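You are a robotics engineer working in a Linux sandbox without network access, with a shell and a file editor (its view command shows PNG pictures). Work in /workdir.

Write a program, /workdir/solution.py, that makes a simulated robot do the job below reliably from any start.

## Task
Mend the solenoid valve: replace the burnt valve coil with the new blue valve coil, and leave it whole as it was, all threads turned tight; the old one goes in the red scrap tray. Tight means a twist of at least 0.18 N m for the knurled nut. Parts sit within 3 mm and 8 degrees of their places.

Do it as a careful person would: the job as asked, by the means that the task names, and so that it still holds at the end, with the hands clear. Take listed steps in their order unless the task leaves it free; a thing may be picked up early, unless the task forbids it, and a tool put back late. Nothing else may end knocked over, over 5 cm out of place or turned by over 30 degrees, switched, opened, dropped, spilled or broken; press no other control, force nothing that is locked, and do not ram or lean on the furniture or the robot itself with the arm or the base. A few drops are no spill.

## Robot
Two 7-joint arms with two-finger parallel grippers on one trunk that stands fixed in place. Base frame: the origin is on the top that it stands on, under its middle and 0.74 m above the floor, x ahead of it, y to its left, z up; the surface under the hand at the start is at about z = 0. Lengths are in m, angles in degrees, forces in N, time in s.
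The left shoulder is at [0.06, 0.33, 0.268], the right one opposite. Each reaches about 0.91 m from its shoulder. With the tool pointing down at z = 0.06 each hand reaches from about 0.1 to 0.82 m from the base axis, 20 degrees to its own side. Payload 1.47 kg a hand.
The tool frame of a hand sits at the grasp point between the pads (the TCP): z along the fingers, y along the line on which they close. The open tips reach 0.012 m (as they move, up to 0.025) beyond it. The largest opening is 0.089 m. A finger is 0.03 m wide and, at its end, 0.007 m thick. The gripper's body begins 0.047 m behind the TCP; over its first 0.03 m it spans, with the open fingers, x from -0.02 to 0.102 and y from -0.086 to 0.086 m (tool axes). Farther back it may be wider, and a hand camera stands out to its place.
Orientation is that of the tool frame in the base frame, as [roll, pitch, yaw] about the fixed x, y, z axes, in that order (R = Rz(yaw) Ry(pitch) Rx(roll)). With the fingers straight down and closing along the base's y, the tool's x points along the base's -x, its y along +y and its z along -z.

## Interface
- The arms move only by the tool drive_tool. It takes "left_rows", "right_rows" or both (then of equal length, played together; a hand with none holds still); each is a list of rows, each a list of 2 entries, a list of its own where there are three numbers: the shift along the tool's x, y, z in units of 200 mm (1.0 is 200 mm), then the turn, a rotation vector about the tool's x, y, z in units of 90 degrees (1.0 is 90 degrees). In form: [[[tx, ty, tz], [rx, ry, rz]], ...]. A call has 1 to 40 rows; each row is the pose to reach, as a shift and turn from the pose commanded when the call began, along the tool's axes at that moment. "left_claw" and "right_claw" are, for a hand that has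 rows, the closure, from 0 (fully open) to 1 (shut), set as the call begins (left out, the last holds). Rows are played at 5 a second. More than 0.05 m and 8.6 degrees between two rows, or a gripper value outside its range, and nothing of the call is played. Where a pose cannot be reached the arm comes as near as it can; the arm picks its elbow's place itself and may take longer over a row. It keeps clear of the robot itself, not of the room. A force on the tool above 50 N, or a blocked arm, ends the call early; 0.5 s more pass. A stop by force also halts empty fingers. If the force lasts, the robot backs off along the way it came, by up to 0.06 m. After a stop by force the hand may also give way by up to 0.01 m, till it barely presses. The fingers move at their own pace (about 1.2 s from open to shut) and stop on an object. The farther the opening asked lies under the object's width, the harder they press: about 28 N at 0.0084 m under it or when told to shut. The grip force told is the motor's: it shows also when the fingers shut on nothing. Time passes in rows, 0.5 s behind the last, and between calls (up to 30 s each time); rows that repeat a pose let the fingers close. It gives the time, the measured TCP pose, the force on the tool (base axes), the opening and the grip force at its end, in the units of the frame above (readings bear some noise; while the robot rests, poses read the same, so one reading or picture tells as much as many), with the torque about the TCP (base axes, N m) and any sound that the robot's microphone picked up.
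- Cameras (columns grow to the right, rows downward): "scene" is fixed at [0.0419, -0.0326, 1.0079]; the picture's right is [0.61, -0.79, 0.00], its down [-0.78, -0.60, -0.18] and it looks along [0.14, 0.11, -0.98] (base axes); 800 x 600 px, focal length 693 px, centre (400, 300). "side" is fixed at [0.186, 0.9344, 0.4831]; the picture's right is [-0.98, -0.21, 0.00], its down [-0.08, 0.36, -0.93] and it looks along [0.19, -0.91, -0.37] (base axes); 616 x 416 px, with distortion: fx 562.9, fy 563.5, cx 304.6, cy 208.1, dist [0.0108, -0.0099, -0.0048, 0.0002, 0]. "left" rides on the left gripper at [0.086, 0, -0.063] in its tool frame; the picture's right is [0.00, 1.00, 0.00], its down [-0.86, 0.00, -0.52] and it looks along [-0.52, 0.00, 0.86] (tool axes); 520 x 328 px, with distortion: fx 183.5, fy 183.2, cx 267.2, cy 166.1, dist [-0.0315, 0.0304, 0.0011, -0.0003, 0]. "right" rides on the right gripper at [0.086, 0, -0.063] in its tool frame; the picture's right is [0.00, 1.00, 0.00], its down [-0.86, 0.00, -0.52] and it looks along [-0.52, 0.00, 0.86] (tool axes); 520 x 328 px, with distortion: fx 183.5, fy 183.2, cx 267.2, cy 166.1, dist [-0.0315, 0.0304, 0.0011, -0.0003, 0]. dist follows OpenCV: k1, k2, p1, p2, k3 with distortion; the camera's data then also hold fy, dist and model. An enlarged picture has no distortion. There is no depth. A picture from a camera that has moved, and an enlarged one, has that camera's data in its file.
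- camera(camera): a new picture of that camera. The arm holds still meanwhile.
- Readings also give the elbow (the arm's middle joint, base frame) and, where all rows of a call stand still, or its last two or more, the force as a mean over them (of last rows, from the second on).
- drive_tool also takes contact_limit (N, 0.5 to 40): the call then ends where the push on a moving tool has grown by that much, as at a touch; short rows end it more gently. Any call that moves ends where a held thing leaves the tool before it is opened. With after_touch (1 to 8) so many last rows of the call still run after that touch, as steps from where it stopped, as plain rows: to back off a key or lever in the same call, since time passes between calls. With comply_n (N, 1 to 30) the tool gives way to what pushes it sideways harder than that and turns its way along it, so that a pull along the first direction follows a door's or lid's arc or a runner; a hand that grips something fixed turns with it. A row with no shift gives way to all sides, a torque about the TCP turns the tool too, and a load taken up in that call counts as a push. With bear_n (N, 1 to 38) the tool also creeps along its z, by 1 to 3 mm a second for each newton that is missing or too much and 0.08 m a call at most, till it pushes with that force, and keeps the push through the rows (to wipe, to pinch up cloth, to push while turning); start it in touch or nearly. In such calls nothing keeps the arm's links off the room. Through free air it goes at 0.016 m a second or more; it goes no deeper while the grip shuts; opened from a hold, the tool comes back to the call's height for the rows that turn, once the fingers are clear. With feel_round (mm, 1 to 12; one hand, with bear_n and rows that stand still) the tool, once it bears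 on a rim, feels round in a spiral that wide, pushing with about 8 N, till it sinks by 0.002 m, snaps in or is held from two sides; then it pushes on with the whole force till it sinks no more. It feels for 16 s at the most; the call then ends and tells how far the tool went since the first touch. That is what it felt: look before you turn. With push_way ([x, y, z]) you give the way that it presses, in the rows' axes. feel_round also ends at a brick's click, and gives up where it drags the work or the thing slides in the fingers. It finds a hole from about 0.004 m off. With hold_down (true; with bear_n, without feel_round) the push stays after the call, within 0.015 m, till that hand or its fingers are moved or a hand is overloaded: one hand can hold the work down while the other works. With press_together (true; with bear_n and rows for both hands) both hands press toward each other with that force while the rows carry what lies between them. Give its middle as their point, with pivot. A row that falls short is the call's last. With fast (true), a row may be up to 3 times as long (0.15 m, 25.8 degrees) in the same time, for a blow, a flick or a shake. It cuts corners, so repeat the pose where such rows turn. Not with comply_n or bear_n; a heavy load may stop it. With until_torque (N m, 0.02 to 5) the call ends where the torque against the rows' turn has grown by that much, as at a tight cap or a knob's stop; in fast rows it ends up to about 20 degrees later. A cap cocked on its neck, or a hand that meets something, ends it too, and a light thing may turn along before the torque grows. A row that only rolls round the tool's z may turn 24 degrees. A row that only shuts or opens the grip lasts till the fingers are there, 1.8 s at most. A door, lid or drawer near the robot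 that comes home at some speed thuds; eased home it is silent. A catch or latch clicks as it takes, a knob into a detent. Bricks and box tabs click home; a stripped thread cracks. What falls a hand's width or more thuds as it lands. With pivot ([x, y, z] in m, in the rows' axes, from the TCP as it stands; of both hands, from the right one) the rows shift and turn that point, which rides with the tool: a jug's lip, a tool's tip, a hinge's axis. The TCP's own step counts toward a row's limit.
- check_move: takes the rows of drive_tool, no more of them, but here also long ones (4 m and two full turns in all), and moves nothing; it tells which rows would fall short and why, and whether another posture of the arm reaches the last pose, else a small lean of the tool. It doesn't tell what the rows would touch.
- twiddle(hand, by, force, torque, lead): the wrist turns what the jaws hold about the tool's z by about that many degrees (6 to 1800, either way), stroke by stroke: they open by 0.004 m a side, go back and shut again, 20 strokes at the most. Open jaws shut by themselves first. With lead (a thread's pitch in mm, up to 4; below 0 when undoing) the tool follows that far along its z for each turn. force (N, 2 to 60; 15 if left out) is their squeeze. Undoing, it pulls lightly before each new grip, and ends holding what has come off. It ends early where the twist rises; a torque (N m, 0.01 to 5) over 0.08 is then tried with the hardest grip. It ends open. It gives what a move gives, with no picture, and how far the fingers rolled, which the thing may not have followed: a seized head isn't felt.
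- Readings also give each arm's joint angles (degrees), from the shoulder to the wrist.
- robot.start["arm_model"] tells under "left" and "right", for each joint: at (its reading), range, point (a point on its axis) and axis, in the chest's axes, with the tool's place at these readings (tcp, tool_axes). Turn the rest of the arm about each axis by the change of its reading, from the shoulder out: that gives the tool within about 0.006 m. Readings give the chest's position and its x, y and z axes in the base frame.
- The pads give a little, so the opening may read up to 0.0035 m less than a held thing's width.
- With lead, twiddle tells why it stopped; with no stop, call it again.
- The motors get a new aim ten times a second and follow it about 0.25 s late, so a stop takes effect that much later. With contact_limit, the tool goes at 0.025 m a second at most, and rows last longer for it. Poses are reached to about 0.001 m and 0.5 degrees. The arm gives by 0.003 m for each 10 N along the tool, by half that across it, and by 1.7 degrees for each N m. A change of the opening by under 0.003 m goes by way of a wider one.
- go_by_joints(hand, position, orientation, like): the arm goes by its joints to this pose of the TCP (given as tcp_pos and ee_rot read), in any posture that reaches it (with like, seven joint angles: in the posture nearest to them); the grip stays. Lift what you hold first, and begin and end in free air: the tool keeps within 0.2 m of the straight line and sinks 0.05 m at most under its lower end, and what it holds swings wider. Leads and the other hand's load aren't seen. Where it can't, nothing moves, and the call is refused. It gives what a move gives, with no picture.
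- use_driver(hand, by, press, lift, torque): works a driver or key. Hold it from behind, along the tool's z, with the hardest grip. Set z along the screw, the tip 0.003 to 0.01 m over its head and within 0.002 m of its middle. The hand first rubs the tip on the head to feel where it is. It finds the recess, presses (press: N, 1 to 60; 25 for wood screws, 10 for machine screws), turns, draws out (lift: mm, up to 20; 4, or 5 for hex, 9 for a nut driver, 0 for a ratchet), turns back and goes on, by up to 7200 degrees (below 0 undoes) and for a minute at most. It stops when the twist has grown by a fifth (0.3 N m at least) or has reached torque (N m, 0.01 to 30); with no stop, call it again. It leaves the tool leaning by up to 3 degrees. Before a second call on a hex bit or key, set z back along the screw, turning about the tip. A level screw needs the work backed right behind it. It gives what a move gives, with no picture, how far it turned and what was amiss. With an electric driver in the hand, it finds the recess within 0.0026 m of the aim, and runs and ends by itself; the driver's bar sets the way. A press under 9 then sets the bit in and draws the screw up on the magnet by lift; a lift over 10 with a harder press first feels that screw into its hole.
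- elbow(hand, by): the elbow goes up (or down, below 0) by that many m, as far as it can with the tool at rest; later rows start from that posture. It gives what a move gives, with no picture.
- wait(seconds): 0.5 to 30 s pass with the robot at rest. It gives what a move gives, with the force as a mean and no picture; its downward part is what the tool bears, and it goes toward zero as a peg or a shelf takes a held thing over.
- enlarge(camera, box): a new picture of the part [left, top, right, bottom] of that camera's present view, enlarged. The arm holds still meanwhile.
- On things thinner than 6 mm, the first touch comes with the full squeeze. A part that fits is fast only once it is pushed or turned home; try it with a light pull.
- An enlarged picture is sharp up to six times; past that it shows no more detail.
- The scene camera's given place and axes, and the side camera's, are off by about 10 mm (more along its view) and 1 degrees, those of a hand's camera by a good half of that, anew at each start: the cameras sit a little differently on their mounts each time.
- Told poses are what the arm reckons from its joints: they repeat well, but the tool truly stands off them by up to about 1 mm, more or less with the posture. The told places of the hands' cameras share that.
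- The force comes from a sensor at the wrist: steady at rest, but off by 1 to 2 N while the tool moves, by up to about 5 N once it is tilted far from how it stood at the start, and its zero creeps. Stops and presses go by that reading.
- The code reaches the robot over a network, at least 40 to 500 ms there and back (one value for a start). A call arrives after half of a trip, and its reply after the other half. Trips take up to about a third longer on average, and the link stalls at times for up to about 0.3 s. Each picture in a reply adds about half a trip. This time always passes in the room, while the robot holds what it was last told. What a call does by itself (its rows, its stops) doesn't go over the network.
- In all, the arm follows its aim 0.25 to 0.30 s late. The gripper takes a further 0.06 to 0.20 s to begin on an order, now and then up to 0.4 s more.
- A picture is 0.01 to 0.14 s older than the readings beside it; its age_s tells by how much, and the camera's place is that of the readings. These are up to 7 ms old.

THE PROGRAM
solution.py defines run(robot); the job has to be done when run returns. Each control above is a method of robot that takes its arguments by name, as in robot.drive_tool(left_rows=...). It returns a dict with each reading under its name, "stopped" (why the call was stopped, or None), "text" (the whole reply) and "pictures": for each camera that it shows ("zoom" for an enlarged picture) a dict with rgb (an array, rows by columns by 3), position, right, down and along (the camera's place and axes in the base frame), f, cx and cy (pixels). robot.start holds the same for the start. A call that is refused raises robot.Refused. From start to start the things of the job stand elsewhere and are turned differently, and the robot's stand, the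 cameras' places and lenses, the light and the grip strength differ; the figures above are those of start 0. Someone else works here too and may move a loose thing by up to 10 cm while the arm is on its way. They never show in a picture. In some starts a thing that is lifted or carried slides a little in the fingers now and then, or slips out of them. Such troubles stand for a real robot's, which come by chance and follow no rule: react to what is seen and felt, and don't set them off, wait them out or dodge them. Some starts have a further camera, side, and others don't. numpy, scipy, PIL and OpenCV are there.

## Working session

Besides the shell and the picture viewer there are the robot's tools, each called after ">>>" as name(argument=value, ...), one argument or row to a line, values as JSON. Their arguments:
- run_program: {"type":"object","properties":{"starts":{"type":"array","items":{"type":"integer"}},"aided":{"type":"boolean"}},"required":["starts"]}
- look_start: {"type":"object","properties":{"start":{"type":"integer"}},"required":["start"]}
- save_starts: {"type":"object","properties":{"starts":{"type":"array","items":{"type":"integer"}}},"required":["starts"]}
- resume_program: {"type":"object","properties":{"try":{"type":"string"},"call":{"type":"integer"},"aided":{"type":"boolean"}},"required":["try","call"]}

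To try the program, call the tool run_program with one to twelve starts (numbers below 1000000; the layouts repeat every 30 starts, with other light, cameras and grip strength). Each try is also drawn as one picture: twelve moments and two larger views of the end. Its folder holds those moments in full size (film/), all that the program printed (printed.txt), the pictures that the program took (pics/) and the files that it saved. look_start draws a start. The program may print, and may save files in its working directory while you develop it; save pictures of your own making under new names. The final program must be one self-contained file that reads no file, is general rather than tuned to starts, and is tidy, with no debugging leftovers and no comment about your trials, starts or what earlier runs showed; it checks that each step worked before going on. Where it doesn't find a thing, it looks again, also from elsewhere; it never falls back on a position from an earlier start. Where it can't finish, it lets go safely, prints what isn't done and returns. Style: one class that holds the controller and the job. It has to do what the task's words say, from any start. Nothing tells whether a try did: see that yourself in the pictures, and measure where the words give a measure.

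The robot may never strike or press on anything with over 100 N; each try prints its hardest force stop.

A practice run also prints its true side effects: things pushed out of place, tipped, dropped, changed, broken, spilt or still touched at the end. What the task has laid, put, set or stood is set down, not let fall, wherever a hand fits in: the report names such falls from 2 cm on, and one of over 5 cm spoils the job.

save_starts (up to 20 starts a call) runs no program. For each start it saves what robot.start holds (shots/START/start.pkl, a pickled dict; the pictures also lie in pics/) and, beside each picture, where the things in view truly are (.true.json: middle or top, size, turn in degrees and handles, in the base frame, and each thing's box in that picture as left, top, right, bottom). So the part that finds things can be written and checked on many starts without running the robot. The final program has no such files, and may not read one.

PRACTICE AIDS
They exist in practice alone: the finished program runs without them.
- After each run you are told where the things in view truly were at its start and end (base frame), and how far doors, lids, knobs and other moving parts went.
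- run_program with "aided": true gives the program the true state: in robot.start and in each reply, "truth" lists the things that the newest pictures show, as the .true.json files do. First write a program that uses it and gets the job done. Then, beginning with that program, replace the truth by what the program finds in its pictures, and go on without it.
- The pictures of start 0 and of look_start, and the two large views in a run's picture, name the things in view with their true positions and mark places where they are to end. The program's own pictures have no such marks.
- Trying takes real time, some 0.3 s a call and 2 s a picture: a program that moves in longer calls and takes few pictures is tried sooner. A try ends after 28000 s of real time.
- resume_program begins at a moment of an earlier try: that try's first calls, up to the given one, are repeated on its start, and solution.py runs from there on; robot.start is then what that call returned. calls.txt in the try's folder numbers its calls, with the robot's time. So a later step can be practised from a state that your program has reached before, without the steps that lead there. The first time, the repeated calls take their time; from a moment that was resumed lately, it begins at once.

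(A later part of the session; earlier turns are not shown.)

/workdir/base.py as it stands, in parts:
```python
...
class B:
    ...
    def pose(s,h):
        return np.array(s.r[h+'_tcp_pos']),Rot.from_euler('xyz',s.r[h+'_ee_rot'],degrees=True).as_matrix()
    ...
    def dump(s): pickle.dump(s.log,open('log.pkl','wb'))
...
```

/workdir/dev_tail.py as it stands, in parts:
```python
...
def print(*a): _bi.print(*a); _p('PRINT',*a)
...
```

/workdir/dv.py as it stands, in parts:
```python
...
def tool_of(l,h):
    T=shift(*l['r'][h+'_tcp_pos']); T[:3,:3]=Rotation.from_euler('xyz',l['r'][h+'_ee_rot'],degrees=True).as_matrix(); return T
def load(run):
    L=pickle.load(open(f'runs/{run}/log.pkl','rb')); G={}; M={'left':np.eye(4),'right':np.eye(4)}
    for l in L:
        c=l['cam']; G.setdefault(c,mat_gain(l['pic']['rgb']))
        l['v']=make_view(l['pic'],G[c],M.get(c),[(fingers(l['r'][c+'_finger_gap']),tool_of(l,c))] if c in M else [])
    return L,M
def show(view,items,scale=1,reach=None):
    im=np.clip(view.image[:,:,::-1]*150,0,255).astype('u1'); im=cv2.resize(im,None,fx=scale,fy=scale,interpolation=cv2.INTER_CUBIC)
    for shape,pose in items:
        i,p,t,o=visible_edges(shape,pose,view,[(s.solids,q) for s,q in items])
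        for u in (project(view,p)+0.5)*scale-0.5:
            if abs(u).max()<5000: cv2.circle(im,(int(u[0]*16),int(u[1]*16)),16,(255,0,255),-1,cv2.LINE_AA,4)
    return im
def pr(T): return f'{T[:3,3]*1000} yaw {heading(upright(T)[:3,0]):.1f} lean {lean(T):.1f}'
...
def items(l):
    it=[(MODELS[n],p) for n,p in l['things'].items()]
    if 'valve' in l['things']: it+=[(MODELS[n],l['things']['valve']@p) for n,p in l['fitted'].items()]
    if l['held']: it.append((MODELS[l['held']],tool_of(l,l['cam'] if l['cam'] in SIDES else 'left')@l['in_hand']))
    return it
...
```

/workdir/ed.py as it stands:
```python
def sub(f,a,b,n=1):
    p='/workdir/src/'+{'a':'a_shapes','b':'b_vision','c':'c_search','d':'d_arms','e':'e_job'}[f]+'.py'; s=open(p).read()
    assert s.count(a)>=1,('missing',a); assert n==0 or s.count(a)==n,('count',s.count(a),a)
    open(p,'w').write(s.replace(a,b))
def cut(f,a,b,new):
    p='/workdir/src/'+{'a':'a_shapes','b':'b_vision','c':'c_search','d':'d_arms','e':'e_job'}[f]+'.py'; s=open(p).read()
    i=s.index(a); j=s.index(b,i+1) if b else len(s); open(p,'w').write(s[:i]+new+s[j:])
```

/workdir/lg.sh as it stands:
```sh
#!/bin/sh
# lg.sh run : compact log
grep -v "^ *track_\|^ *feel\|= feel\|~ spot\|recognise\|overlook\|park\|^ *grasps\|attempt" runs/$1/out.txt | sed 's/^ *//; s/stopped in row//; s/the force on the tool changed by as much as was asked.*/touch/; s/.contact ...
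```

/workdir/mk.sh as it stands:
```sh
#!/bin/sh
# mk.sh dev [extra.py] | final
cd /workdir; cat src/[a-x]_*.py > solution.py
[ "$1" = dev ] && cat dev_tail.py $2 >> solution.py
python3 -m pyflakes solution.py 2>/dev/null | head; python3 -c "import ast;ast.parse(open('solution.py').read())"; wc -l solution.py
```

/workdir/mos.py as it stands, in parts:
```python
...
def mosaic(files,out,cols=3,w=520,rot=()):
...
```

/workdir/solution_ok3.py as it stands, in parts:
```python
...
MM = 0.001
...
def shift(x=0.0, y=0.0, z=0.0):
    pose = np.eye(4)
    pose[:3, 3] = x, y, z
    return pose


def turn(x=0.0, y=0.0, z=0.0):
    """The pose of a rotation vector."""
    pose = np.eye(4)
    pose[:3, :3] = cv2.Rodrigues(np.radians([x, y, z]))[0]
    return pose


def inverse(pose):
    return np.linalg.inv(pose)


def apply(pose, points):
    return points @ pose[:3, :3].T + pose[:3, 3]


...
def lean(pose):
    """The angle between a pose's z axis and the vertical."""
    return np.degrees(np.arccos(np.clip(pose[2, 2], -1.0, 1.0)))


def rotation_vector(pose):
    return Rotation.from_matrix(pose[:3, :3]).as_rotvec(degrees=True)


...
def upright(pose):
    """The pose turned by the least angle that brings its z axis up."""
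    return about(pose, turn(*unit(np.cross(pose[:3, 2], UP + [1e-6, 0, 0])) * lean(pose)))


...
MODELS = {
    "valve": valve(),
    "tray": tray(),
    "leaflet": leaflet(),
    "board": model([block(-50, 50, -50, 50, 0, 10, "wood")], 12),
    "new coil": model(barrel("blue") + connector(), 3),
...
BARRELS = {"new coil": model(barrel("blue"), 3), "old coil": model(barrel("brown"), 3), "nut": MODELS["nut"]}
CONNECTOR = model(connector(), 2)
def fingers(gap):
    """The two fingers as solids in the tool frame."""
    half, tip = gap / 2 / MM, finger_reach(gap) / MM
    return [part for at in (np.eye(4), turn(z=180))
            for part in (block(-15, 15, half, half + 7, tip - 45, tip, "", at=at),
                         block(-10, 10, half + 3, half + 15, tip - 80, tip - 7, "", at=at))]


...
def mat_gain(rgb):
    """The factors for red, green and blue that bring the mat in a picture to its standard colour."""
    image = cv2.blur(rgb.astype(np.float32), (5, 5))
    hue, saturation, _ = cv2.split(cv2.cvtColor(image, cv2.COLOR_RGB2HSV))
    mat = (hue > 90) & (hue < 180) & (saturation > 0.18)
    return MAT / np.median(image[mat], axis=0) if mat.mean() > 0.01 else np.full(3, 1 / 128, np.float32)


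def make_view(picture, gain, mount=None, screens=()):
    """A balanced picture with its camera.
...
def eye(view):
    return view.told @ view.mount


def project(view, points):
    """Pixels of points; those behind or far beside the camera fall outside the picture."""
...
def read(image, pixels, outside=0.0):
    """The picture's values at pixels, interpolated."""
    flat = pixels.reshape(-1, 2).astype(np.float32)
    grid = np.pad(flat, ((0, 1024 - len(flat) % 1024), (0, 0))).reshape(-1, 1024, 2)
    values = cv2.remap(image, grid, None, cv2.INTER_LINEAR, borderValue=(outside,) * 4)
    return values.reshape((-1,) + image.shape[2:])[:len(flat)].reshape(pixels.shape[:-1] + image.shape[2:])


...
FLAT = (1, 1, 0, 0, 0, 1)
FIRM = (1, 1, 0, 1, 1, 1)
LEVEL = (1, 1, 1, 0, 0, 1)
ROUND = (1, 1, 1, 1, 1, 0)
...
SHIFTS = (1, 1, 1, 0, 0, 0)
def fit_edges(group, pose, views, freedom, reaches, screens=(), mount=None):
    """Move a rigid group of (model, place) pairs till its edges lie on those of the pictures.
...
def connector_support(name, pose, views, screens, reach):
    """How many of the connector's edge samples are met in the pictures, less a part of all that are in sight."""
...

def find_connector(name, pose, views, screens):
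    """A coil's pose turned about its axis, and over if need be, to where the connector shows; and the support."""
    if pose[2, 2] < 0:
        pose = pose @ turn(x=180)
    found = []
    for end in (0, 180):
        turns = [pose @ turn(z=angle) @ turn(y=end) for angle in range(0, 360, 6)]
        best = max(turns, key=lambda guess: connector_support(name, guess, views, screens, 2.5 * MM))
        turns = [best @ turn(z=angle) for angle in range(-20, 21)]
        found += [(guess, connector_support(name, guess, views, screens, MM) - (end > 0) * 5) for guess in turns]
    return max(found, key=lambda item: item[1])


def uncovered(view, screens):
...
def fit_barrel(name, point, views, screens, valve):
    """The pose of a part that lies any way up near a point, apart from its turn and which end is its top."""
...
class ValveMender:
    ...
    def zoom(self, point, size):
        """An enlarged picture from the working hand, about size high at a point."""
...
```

View /workdir/pics/m.png

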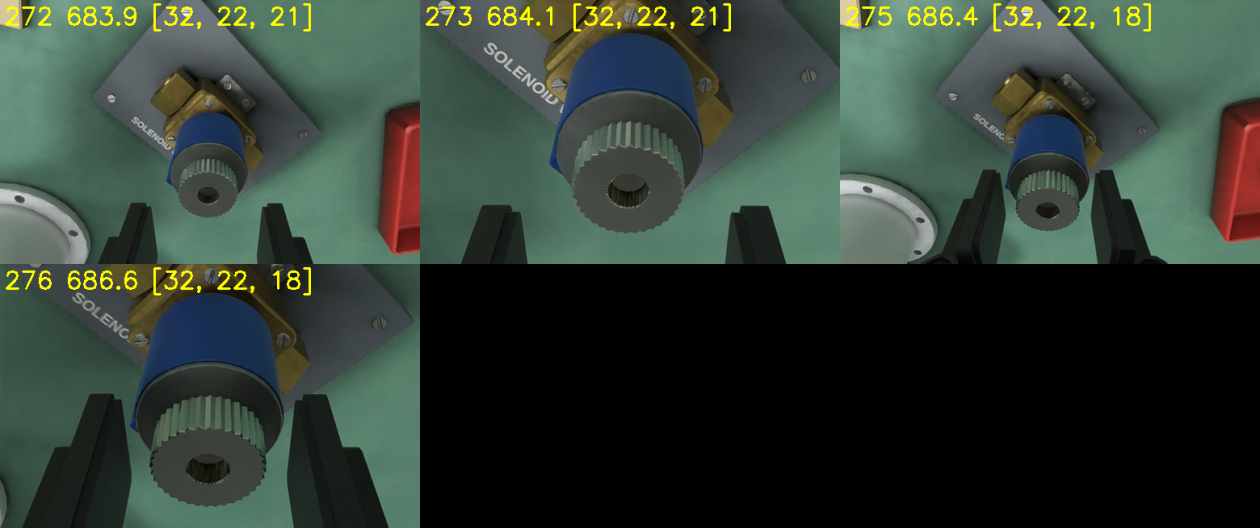

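>>> run_program(
  starts=[402007,45331],
  aided=true,
)

```text
start 402007: the program ran to its end; ended at 644 s after 215 calls; force stops 0; side effects: none; picture: runs/036_start402007/film.png
truly, at the start (base frame, m): solenoid valve middle [0.24, 0.194, 0.049], turned -117.0 degrees; blue valve coil middle [0.359, 0.441, 0.024], turned 152.0 degrees; knurled nut middle [0.24, 0.194, 0.095], turned -117.0 degrees; burnt valve coil middle [0.236, 0.196, 0.069], turned -117.0 degrees; red scrap tray top [0.259, -0.017, 0.004], turned 121.0 degrees; valve leaflet middle [0.558, 0.312, 0.133], turned -76.0 degrees; spares board middle [0.307, 0.379, 0.005], turned -88.0 degrees; red scrap tray middle [0.259, -0.017, 0.015], turned -59.0 degrees
truly, at the end (base frame, m): solenoid valve middle [0.24, 0.195, 0.049], turned -117.0 degrees; blue valve coil middle [0.237, 0.196, 0.069], turned -117.0 degrees; knurled nut middle [0.24, 0.195, 0.095], turned 114.0 degrees; burnt valve coil middle [0.252, -0.012, 0.023], turned -120.0 degrees; red scrap tray top [0.259, -0.017, 0.004], turned 121.0 degrees; spares board middle [0.307, 0.379, 0.005], turned -88.0 degrees; valve leaflet middle [0.558, 0.312, 0.133], turned -76.0 degrees
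The valve is mended.

start 45331: the program ran to its end; ended at 617 s after 212 calls; force stops 0; side effects: none; picture: runs/036_start45331/film.png
truly, at the start (base frame, m): solenoid valve middle [0.153, 0.032, 0.049], turned -82.0 degrees; blue valve coil middle [0.227, 0.295, 0.019], turned -84.0 degrees; knurled nut middle [0.153, 0.032, 0.095], turned -82.0 degrees; burnt valve coil middle [0.149, 0.031, 0.069], turned -82.0 degrees; red scrap tray top [0.159, -0.143, 0.004], turned 83.0 degrees; valve leaflet middle [0.458, 0.087, 0.133], turned -87.0 degrees; red scrap tray middle [0.159, -0.143, 0.015], turned -97.0 degrees; spares board middle [0.174, 0.232, 0.005], turned -102.0 degrees
truly, at the end (base frame, m): solenoid valve middle [0.152, 0.033, 0.049], turned -82.0 degrees; blue valve coil middle [0.149, 0.032, 0.069], turned -81.0 degrees; knurled nut middle [0.152, 0.033, 0.095], turned -105.0 degrees; burnt valve coil middle [0.158, -0.141, 0.023], turned -179.0 degrees; red scrap tray top [0.159, -0.143, 0.004], turned 83.0 degrees
The valve is mended.
```

```bash
cd /workdir && ./mk.sh final; ./lg.sh 036_start402007 | awk '/^check_coil/{f=1;n++} /^(= check_coil|PRINT)/{if(f&&n<4)print; f=0} f&&n<4' | grep -v "fe valve" | head -40
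```

```text
1680 solution.py
check_coil
> l {c0.0} t367 <249.8 189.4 121.9 y-26.9 l12.1v> g88.8
> go_by l  t371 <241.0 194.9 139.6 y167.9 l0.2v> g88.8 q [38, -47, -2, 170, -1, 58, -154]
~ fe new coil (<240.3 194.8 70.0 y-117.1 l0.0>,0.938) TRUE [237, 196, 69] y-117 t0 #51
~ find_connector new coil (<240.3 194.8 70.0 y-117.1 l0.0>,39.89) TRUE [237, 196, 69] y-117 t0
= check_coil -3.023e-05 
check_coil
> l {c0.0} t634 <240.4 195.2 149.5 y17.4 l0.1v> g88.8
> go_by l  t640 <240.8 195.9 139.8 y167.9 l0.2v> g88.8 q [38, -48, -2, 170, -1, 58, -155]
~ fe new coil (<239.9 195.2 70.6 y-117.2 l0.0>,0.9111) TRUE [237, 196, 69] y-117 t0 #91
~ find_connector new coil (<239.9 195.2 70.6 y-117.2 l0.0>,46.73) TRUE [237, 196, 69] y-117 t0
= check_coil -3.026e-05 
```

```bash
cd /workdir && cat > fin.py <<'E'
from dv import *
import json
def final_run(r,hand='left'):
    calls=[l.split() for l in open(f'runs/{r}/calls.txt') if l.split()[0].isdigit()]
    en=[(int(c[0]),float(c[1])) for c in calls if c[3]=='enlarge']; fs=sorted(glob.glob(f'runs/{r}/pics/*zoom.png'))
    def pic(f):
        d=json.load(open(f[:-3]+'json')); d['rgb']=cv2.imread(f)[:,:,::-1]; return d
    gain=mat_gain(pic(sorted(glob.glob(f'runs/{r}/pics/*_{hand}.png'))[1])['rgb']); mount=np.eye(4)
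    return {n:(lambda f=f:make_view(pic(f),gain,mount)) for (n,t),f in zip(en,fs)},dict(en),mount
def calib(V,mount,valve):
    views=[V[n]() for n in list(V)[:8]]; g=[(MODELS['valve'],np.eye(4)),(MODELS['old coil'],shift(z=.069)),(MODELS['nut'],shift(z=.0955))]
    valve,_=fit_edges(g,valve,views[::2],FLAT,[20,14,10,6,3],mount=mount)
    valve,s=fit_edges(g,valve,views,FIRM,[3,2,1.5,1,1],mount=mount); print('calib',pr(valve),s,mount[:3,3]*1000,rotation_vector(mount)); return valve
E
cat > t32.py <<'E'
from fin import *
V,T,mount=final_run('035_start402007'); valve=calib(V,mount,shift(.24,.194)@turn(z=-117))
print([(n,round(T[n]),*(V[n]().told[:3,3]*100).round().astype(int).tolist()) for n in V if 340<T[n]<440 or 720<T[n]<750])
E
cat runs/035_start402007/pics/$(ls runs/035_start402007/pics | grep zoom.json | head -1) | tr -d ' \n' | cut -c1-400; echo; python3 t32.py
```

```text
{"position":[0.3453,0.1062,0.2133],"right":[-0.6452,-0.7641,0.0005],"down":[-0.6516,0.5505,0.5219],"along":[-0.399,0.3364,-0.8531],"f":419.9,"cx":259.6,"cy":114.5,"age_s":0.032}

calib [240.64 194.75   0.  ] yaw -117.1 lean 0.1 0.9261285909712722 [ 2.31 -1.08 -1.54] [-0.29 -0.44 -0.28]
[(101, 341, 34, 38, 16), (105, 348, 33, 37, 14), (108, 353, 33, 15, 19), (109, 354, 33, 15, 19), (110, 354, 33, 15, 19), (112, 356, 33, 15, 18), (113, 356, 33, 15, 18), (114, 356, 33, 15, 18), (119, 362, 33, 15, 16), (120, 363, 33, 15, 16), (121, 363, 33, 15, 16), (126, 368, 33, 15, 16), (127, 368, 33, 15, 16), (128, 368, 33, 15, 16), (133, 372, 33, 15, 16), (134, 373, 33, 15, 16), (135, 373, 33, 15, 16), (140, 377, 33, 15, 17), (141, 378, 33, 15, 17), (142, 378, 33, 15, 17), (147, 382, 33, 15, 16), (148, 383, 33, 15, 16), (149, 383, 33, 15, 16), (154, 387, 33, 15, 17), (155, 388, 33, 15, 17), (156, 388, 33, 15, 17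), (161, 392, 33, 15, 17), (162, 392, 33, 15, 17), (163, 393, 33, 15, 17), (168, 398, 33, 15, 16), (169, 398, 33, 15, 16), (170, 398, 33, 15, 16), (179, 416, 16, 21, 20), (180, 416, 16, 21, 20), (181, 416, 16, 21, 20), (184, 423, 34, 11, 22), (186, 427, 22, 32, 22), (188, 433, 15, 11, 22), (290, 727, 32, 22, 21), (291, 728, 32, 22, 21), (293, 730, 32, 22, 18), (294, 730, 32, 22, 18), (297, 744, 32, 22, 18), (298, 744, 32, 22, 18)]
```

```bash
cd /workdir && cat > t32.py <<'E'
from fin import *
V,T,mount=final_run('035_start402007'); valve=calib(V,mount,shift(.24,.194)@turn(z=-117))
N=[n for n in V if n>298][:6]; ims=[]; name='new coil'
for a,b,c in [(179,180,181),N[:3],N[3:6]]:
    vs=[V[a](),V[b]()]; scr=[(MODELS[name].solids,valve@shift(z=.069))]; body=[(MODELS['valve'],np.eye(4))]
    valve,_=fit_edges(body,valve,vs[:1],FLAT,[8,5,3],scr); valve,s=fit_edges(body,valve,vs,LEVEL,[2,1.5,1,1],scr)
    views=[V[c]()]; screens=[(MODELS['valve'].solids,valve)]+([(MODELS['nut'].solids,valve@shift(z=.0955))] if a>200 else [])
    p,sh=fit_edges([(BARRELS[name],np.eye(4))],valve@shift(z=.069),views,SHIFTS,[3,2,1],screens)
    q,su=find_connector(name,p,views,screens); print(c,s,sh,pr(q),su)
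    for end in(0,180): print([round(connector_support(name,p@turn(z=k)@turn(y=end),views,screens,MM)) for k in range(-8,9,2)])
    ims+= [show(views[0],[(CONNECTOR,p)]),show(views[0],[(CONNECTOR,q)])]
ims=ims[:4]+[show(V[n](),[]) for n in(119,120)]
mos.mosaic(ims,'pics/m.png',2,600)
E
python3 t32.py
```

```text
calib [240.64 194.75   0.  ] yaw -117.1 lean 0.1 0.9261285909712722 [ 2.31 -1.08 -1.54] [-0.29 -0.44 -0.28]
181 0.96 0.9224806201550387 [240.09 194.87  69.97] yaw -116.1 lean 0.1 38.531038850605
[-12, -21, -16, -3, 17, 35, 4, -19, -18]
[6, -14, -6, -11, 14, 43, 10, -17, -17]
304 0.7731958762886598 0.9101123595505618 [240.03 196.67  70.67] yaw -35.9 lean 179.9 38.46129012564368
[-10, -19, -15, 14, 34, 30, -15, -21, -21]
[0, -10, -11, -7, 17, 43, -2, -21, -18]
309 0.7738589211618258 0.9101123595505618 [240.02 196.59  70.67] yaw -35.9 lean 179.9 38.02250419467205
[-10, -22, -15, 17, 36, 26, -15, -20, -21]
[-1, -9, -10, -7, 15, 43, -3, -21, -20]
```

View /workdir/pics/m.png

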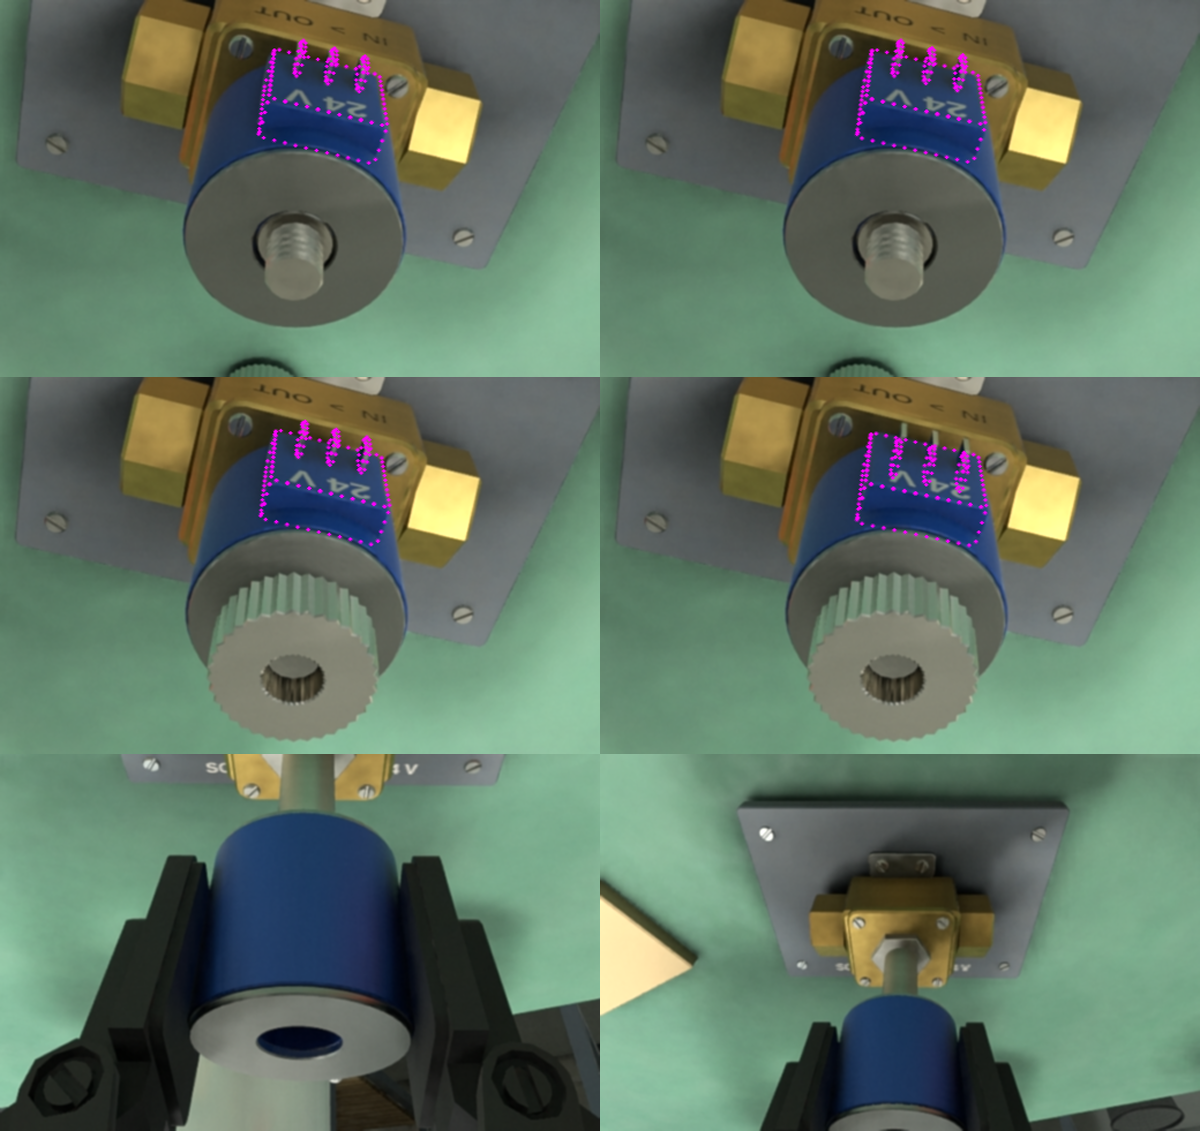

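```bash
cd /workdir && cat > t33.py <<'E'
from dv import *
import os,re
# collect (name, views, fitted pose, true tilt) for check_coil pictures and for inspect triples
C=[]
def mk(l,G):
    c=l['cam']; return (l['pic'],G[c],l['mounts'].get(c),l['r'][c+'_finger_gap'],tool_of(l,c))
def view(t): return make_view(t[0],t[1],t[2],[(fingers(t[3]),t[4])])
for r in sorted(os.listdir('runs')):
    if r<'018' or not os.path.exists(f'runs/{r}/log.pkl'): continue
    L=pickle.load(open(f'runs/{r}/log.pkl','rb')); G={}
    for l in L: G.setdefault(l['cam'],mat_gain(l['pic']['rgb']))
    pics=[]
    for line in open(f'runs/{r}/out.txt'):
        w=line.split()
        if not w: continue
        if w[0]=='inspect': pics=[]
        if w[0]=='pic': pics.append(int(w[1]))
        m=re.search(r'~ (fit_part|find_connector) new coil \(<(\S+) (\S+) (\S+) y(\S+) l([\d.]+)(v?)>,([\d.]+)\) TRUE .* t(\S+)',line)
        if not m or float(m[8])<0.65: continue
        idx=pics[-1:] if m[1]=='find_connector' else pics[-3:]; ts=[mk(L[i],G) for i in idx]; l=L[idx[-1]]
        poses={**l['things'],**{n:l['things']['valve']@p for n,p in l['fitted'].items()}}; poses.pop('new coil',None)
        pt=np.array([float(m[k]) for k in(2,3,4)])/1000; scr=[(MODELS[n].solids,p) for n,p in poses.items()]; vs=[view(t) for t in ts]
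        if float(m[6])<3: pose=shift(*pt)@turn(z=float(m[5])); pose=pose if len(idx)==1 else fit_edges([(BARRELS['new coil'],np.eye(4))],pose,vs,ROUND,[2,1.5,1],scr)[0]
        else: pose=fit_barrel('new coil',pt,vs,scr,poses['valve'])
        C.append(dict(r=r,idx=idx,ts=ts,poses=poses,pose=pose,tilt=float(m[9]),T=l['T']['blue valve coil']))
    del L
pickle.dump(C,open('connset.pkl','wb')); print(len(C),sum(len(c['idx'])==1 for c in C))
E
timeout 560 python3 t33.py
```

```text
205 89
```

```bash
cd /workdir && cat > t34.py <<'E'
from dv import *
C=pickle.load(open('connset.pkl','rb'))
def view(t): return make_view(t[0],t[1],t[2],[(fingers(t[3]),t[4])])
X,Z=np.meshgrid(np.arange(-12,12,.05),np.arange(12,-12,-.05)); P=np.dstack([X,np.full_like(X,-22.9),Z])*MM; A=[]
for c in C:
    if len(c['idx'])==1 and c['tilt']<5:
        v=view(c['ts'][0]); A.append(read(v.image,project(v,apply(c['pose'],P))))
ims=[np.clip(a[:,:,::-1]*230,0,255).astype('u1').copy() for a in [np.mean(A,0),A[3],A[40]]]
for k in range(-10,11,2):
    u=int((k+12)*20); cv2.line(ims[0],(u,0),(u,14),(0,255,255)); cv2.putText(ims[0],str(k),(u-8,26),0,.4,(0,255,255)); cv2.line(ims[0],(0,u),(14,u),(0,255,255)); cv2.putText(ims[0],str(-k),(16,u+4),0,.4,(0,255,255))
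mos.mosaic(ims,'pics/m.png',3,480)
E
python3 t34.py
```

```text
(no output)
```

View /workdir/pics/m.png

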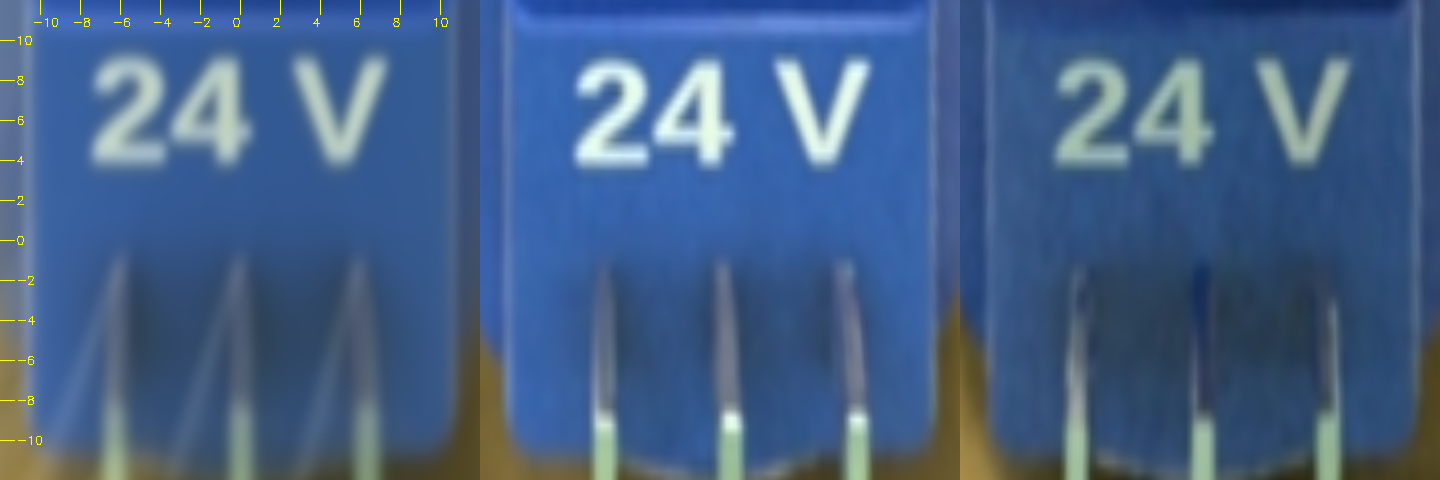

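```bash
cd /workdir && python3 - <<'E'
from ed import *
sub('c','''def find_connector(''','''def lettering():
    """A picture of the "24 V" on the upper half of a connector's face, at 5 pixels to the mm."""
    strokes = [[(5, 11), (8, 7), (12, 6), (17, 7), (18, 12), (16, 16), (7, 25), (5, 29), (19, 29)],
               [(37, 30), (37, 6), (24, 23), (41, 23)], [(56, 6), (65, 29), (73, 6)]]
    drawn = cv2.polylines(np.zeros((35, 80), np.float32), [np.int32(stroke) for stroke in strokes], False, 1.0, 4)
    return cv2.GaussianBlur(drawn, (0, 0), 2)


def lettering_match(pose, views):
    """How well, up to 1, the lettering shows where it would be on a coil at a pose."""
    x, z = np.meshgrid(np.arange(-10, 10, 0.2), np.arange(12.5, 0.5, -0.2))
    points = apply(pose, np.dstack([x, np.full_like(x, -22.9), z]) * MM)
    faces = [read(view.image, project(view, points))[..., 0] for view in views
             if (inverse(pose) @ eye(view))[1, 3] < -0.04]
    return max((cv2.matchTemplate(face, lettering(), cv2.TM_CCOEFF_NORMED).max() for face in faces), default=0.0)


def find_connector(''')
E
cat > t35.py <<'E'
from dv import *
C=pickle.load(open('connset.pkl','rb'))
def view(t): return make_view(t[0],t[1],t[2],[(fingers(t[3]),t[4])])
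R=[]; name='new coil'
for c in C:
    views=[view(t) for t in c['ts']]; screens=[(MODELS[n].solids,p) for n,p in c['poses'].items()]; pose=c['pose']
    if pose[2,2]<0: pose=pose@turn(x=180)
    o=[]
    for end in(0,180):
        turns=[pose@turn(z=a)@turn(y=end) for a in range(0,360,6)]
        best=max(turns,key=lambda g:connector_support(name,g,views,screens,2.5*MM))
        g,s=max(((g,connector_support(name,g,views,screens,MM)) for g in [best@turn(z=a) for a in range(-20,21)]),key=lambda x:x[1])
        o+=[s,lettering_match(g,views),lettering_match(g@turn(y=180),views)]
    R.append((c['r'],c['idx'],c['tilt'],lean(pose),o))
pickle.dump(R,open('connres.pkl','wb'))
E
timeout 570 python3 t35.py; python3 - <<'E'
import pickle,numpy as np
np.set_printoptions(precision=2,suppress=True)
R=pickle.load(open('/workdir/connres.pkl','rb'))
for n in(1,3):
    A=np.array([o if t<80 else o[3:]+o[:3] for r,i,t,l,o in R if (len(i)==1)==(n==1) and abs(t-90)>10])
    P=[0,5,50,95,100]
    print(n,len(A),'edge margin',np.percentile(A[:,0]-A[:,3],P),'true',np.percentile(A[:,1],P),'false',np.percentile(np.maximum(A[:,4],A[:,2]),P))
for r,i,t,l,o in R:
    a=o if t<100 else o[3:]+o[:3]
    if abs(t-90)<=10 or a[1]<0.7 or a[0]-a[3]<3: print(r,i[-1],t,round(l),np.array(o))
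E
```

```text
1 89 edge margin [-0.26  8.15 19.36 34.03 43.46] true [0.91 0.93 0.95 0.96 0.96] false [0.04 0.15 0.22 0.3  0.32]
3 85 edge margin [ -1.51   0.71  58.99  89.23 104.41] true [0.   0.   0.92 0.96 0.96] false [0.   0.   0.28 0.38 0.43]
018_start109 50 90.0 90 [32.32  0.    0.    8.16  0.    0.  ]
018_start109 59 90.0 90 [ 7.47  0.    0.   62.93  0.    0.  ]
018_start109 64 90.0 90 [88.89  0.95  0.23 10.6   0.23  0.95]
018_start115 63 110.0 70 [8.36 0.   0.   8.97 0.   0.  ]
018_start115 68 110.0 70 [11.3   0.    0.    9.79  0.    0.  ]
018_start115 84 90.0 90 [9.43 0.   0.   6.86 0.   0.  ]
018_start115 88 90.0 90 [ 9.91  0.    0.   27.19  0.    0.  ]
018_start118 40 58.0 58 [14.06  0.    0.    6.04  0.    0.  ]
018_start90 40 90.0 90 [46.19  0.    0.    5.17  0.    0.  ]
021_start61 40 0.0 0 [76.87  0.68  0.35 51.61  0.35  0.65]
021_start61 60 180.0 0 [33.69  0.3   0.28 83.83  0.28  0.3 ]
021_start61 66 110.0 70 [7.96 0.   0.   7.44 0.   0.  ]
021_start61 72 180.0 0 [16.89  0.27  0.37 98.05  0.36  0.28]
021_start61 78 110.0 70 [7.71 0.   0.   7.84 0.   0.  ]
021_start61 120 180.0 0 [ 52.97   0.19   0.3  119.72   0.3    0.2 ]
021_start61 126 90.0 90 [150.85   0.95   0.44  74.34   0.44   0.95]
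021_start61 141 90.0 90 [47.69  0.25  0.17 -2.94  0.2   0.25]
021_start61 146 90.0 90 [ 4.45  0.14  0.19 33.38  0.19  0.14]
021_start63 50 56.0 56 [10.51  0.    0.   10.23  0.    0.  ]
021_start63 60 90.0 90 [45.13  0.    0.   67.38  0.    0.  ]
021_start64 61 90.0 90 [98.15  0.95  0.4   6.2   0.4   0.95]
021_start65 50 90.0 90 [49.75  0.3   0.21 11.76  0.21  0.3 ]
021_start65 72 90.0 90 [51.53  0.    0.   17.76  0.    0.  ]
021_start65 76 90.0 90 [13.16  0.27  0.34 55.53  0.    0.  ]
021_start65 80 90.0 90 [58.94  0.    0.   18.32  0.27  0.26]
021_start65 84 90.0 90 [55.15  0.    0.   16.1   0.28  0.23]
021_start65 88 90.0 90 [53.58  0.    0.   10.69  0.    0.  ]
021_start65 92 90.0 90 [54.23  0.    0.   12.    0.26  0.17]
021_start65 96 90.0 90 [57.3   0.    0.   15.21  0.28  0.27]
021_start70 50 180.0 1 [ 8.6   0.26  0.37 87.84  0.48  0.28]
021_start70 56 90.0 90 [147.65   0.97   0.44  60.66   0.44   0.97]
021_start70 73 180.0 1 [24.82  0.14  0.33 88.43  0.33  0.14]
021_start70 79 90.0 89 [100.54   0.89   0.25  -2.33   0.12   0.53]
021_start73 51 90.0 90 [40.07  0.    0.   10.45  0.    0.  ]
021_start73 73 90.0 90 [44.46  0.    0.    1.42  0.    0.  ]
021_start75 74 0.0 0 [91.04  0.18  0.28 39.93  0.28  0.18]
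021_start86 50 90.0 90 [52.13  0.    0.   19.75  0.16  0.33]
021_start86 59 90.0 90 [14.5   0.    0.   48.64  0.46  0.25]
021_start86 75 90.0 90 [47.06  0.    0.    8.58  0.    0.  ]
021_start86 79 90.0 90 [49.14  0.    0.   11.27  0.    0.  ]
021_start86 83 90.0 90 [43.73  0.    0.    9.23  0.    0.  ]
021_start86 87 90.0 90 [42.28  0.    0.    7.8   0.    0.  ]
021_start86 91 90.0 90 [43.87  0.    0.    8.5   0.    0.  ]
025_start69 83 0.0 0 [119.43   0.     0.    46.27   0.     0.  ]
031_start159 40 0.0 0 [145.77   0.     0.    69.6    0.     0.  ]
032_start180 40 90.0 90 [ 9.43  0.    0.   42.47  0.    0.  ]
032_start189 44 0.0 0 [101.03   0.13   0.23  14.54   0.25   0.18]
032_start208 40 58.0 58 [14.92  0.    0.   13.82  0.    0.  ]
034_start1029 41 0.0 0 [73.26  0.39  0.2  38.06  0.21  0.42]
036_start402007 40 23.0 23 [64.83  0.63  0.25 29.45  0.25  0.63]
036_start402007 51 0.0 0 [37.65  0.95  0.2  37.91  0.2   0.88]
```

```bash
cd /workdir && python3 - <<'E'
from ed import *
sub('c','''        turns = [best @ turn(z=angle) for angle in range(-20, 21)]
        found += [(guess, connector_support(name, guess, views, screens, MM) - (end > 0) * 5) for guess in turns]
''','''        turns = [best @ turn(z=angle) for angle in range(-20, 21)]
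        supports = [connector_support(name, guess, views, screens, MM) - (end > 0) * 5 for guess in turns]
        best = turns[np.argmax(supports)]
        found.append((best, max(supports) + 100 * max(lettering_match(best, views) - 0.55, 0)))
''')
E
python3 t32.py | grep yaw; cat > t36.py <<'E'
from fin import *
V,T,mount=final_run('035_start45331'); valve=calib(V,mount,shift(.153,.032)@turn(z=-82))
print([(n,round(T[n]),*(V[n]().told[:3,3]*1000).round(1).tolist()) for n in V if 300<T[n]<400 and n-1 not in V])
E
python3 t36.py
```

```text
calib [240.64 194.75   0.  ] yaw -117.1 lean 0.1 0.9261285909712722 [ 2.31 -1.08 -1.54] [-0.29 -0.44 -0.28]
181 0.96 0.9224806201550387 [240.09 194.87  69.97] yaw -116.1 lean 0.1 78.75328311330031
304 0.7731958762886598 0.9101123595505618 [240.03 196.67  70.67] yaw -117.2 lean 0.1 73.82789183666485
309 0.7738589211618258 0.9101123595505618 [240.02 196.59  70.67] yaw -117.2 lean 0.1 75.77926973319244
calib [153.18  32.45   0.  ] yaw -82.0 lean 0.2 0.9357264957264957 [-2.    2.9  -5.13] [-0.44  0.28  0.27]
[(95, 301, 139.7, 125.1, 224.2), (99, 316, 196.6, 281.7, 169.6), (103, 322, 180.7, 277.5, 147.9), (106, 325, 101.6, 10.7, 240.7), (110, 327, 101.8, 11.3, 223.2), (118, 336, 102.7, 10.9, 198.5), (124, 340, 101.7, 9.4, 200.0), (130, 343, 102.2, 11.4, 202.2), (136, 346, 102.1, 10.3, 204.5), (142, 350, 102.1, 12.0, 207.5), (149, 354, 103.6, 10.5, 210.7), (156, 359, 103.6, 11.9, 211.3), (163, 364, 102.6, 13.1, 210.5), (171, 372, 101.8, 11.2, 189.7), (178, 377, 101.7, 9.9, 189.6), (185, 384, 231.9, 104.4, 152.8), (192, 398, 377.4, 52.4, 173.7)]
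```

```bash
cd /workdir && cat > t36.py <<'E'
from fin import *
V,T,mount=final_run('035_start45331'); valve=calib(V,mount,shift(.153,.032)@turn(z=-82)); ims=[]
for n in(110,118,130,142,171,178):
    v=V[n](); z=v.told[2,3]-0.2232+0.121; g=[(BARRELS['new coil'],np.eye(4))]; p=upright(valve)@shift(z=z)
    scr=[(MODELS['new coil'].solids,p)]; vs=[V[n+1](),V[n+2]()]
    va,s=fit_edges([(MODELS['valve'],np.eye(4))],valve,vs,LEVEL,[3,2,1.5,1,1],scr)
    p,sh=fit_edges(g,p,[v],ROUND,[6,4,3,2,1.5,1,1]); print(n,pr(va),round(s,2),pr(p),round(sh,2))
    ims.append(show(v,[(BARRELS['new coil'],p)]))
mos.mosaic(ims,'pics/m.png',3,480)
E
python3 t36.py
```

```text
calib [153.18  32.45   0.  ] yaw -82.0 lean 0.2 0.9357264957264957 [-2.    2.9  -5.13] [-0.44  0.28  0.27]
110 [152.84  32.64  -0.24] yaw -82.0 lean 0.2 0.87 [153.62  33.17 120.15] yaw -82.0 lean 0.5 0.89
118 [152.82  32.37  -0.29] yaw -82.0 lean 0.2 0.78 [152.99  32.57  94.81] yaw -82.0 lean 0.5 0.89
130 [153.3   32.55  -0.4 ] yaw -82.0 lean 0.2 0.77 [153.43  32.62  98.76] yaw -82.0 lean 0.5 0.9
142 [154.02  33.12  -0.29] yaw -82.1 lean 0.2 0.83 [154.54  34.   104.81] yaw -82.0 lean 1.0 0.9
171 [153.83  33.13  -0.44] yaw -82.0 lean 0.2 0.76 [153.2   33.27  86.66] yaw -82.0 lean 0.1 0.88
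178 [153.39  32.89  -0.42] yaw -82.0 lean 0.2 0.77 [153.06  32.33  86.62] yaw -82.0 lean 0.3 0.89
```

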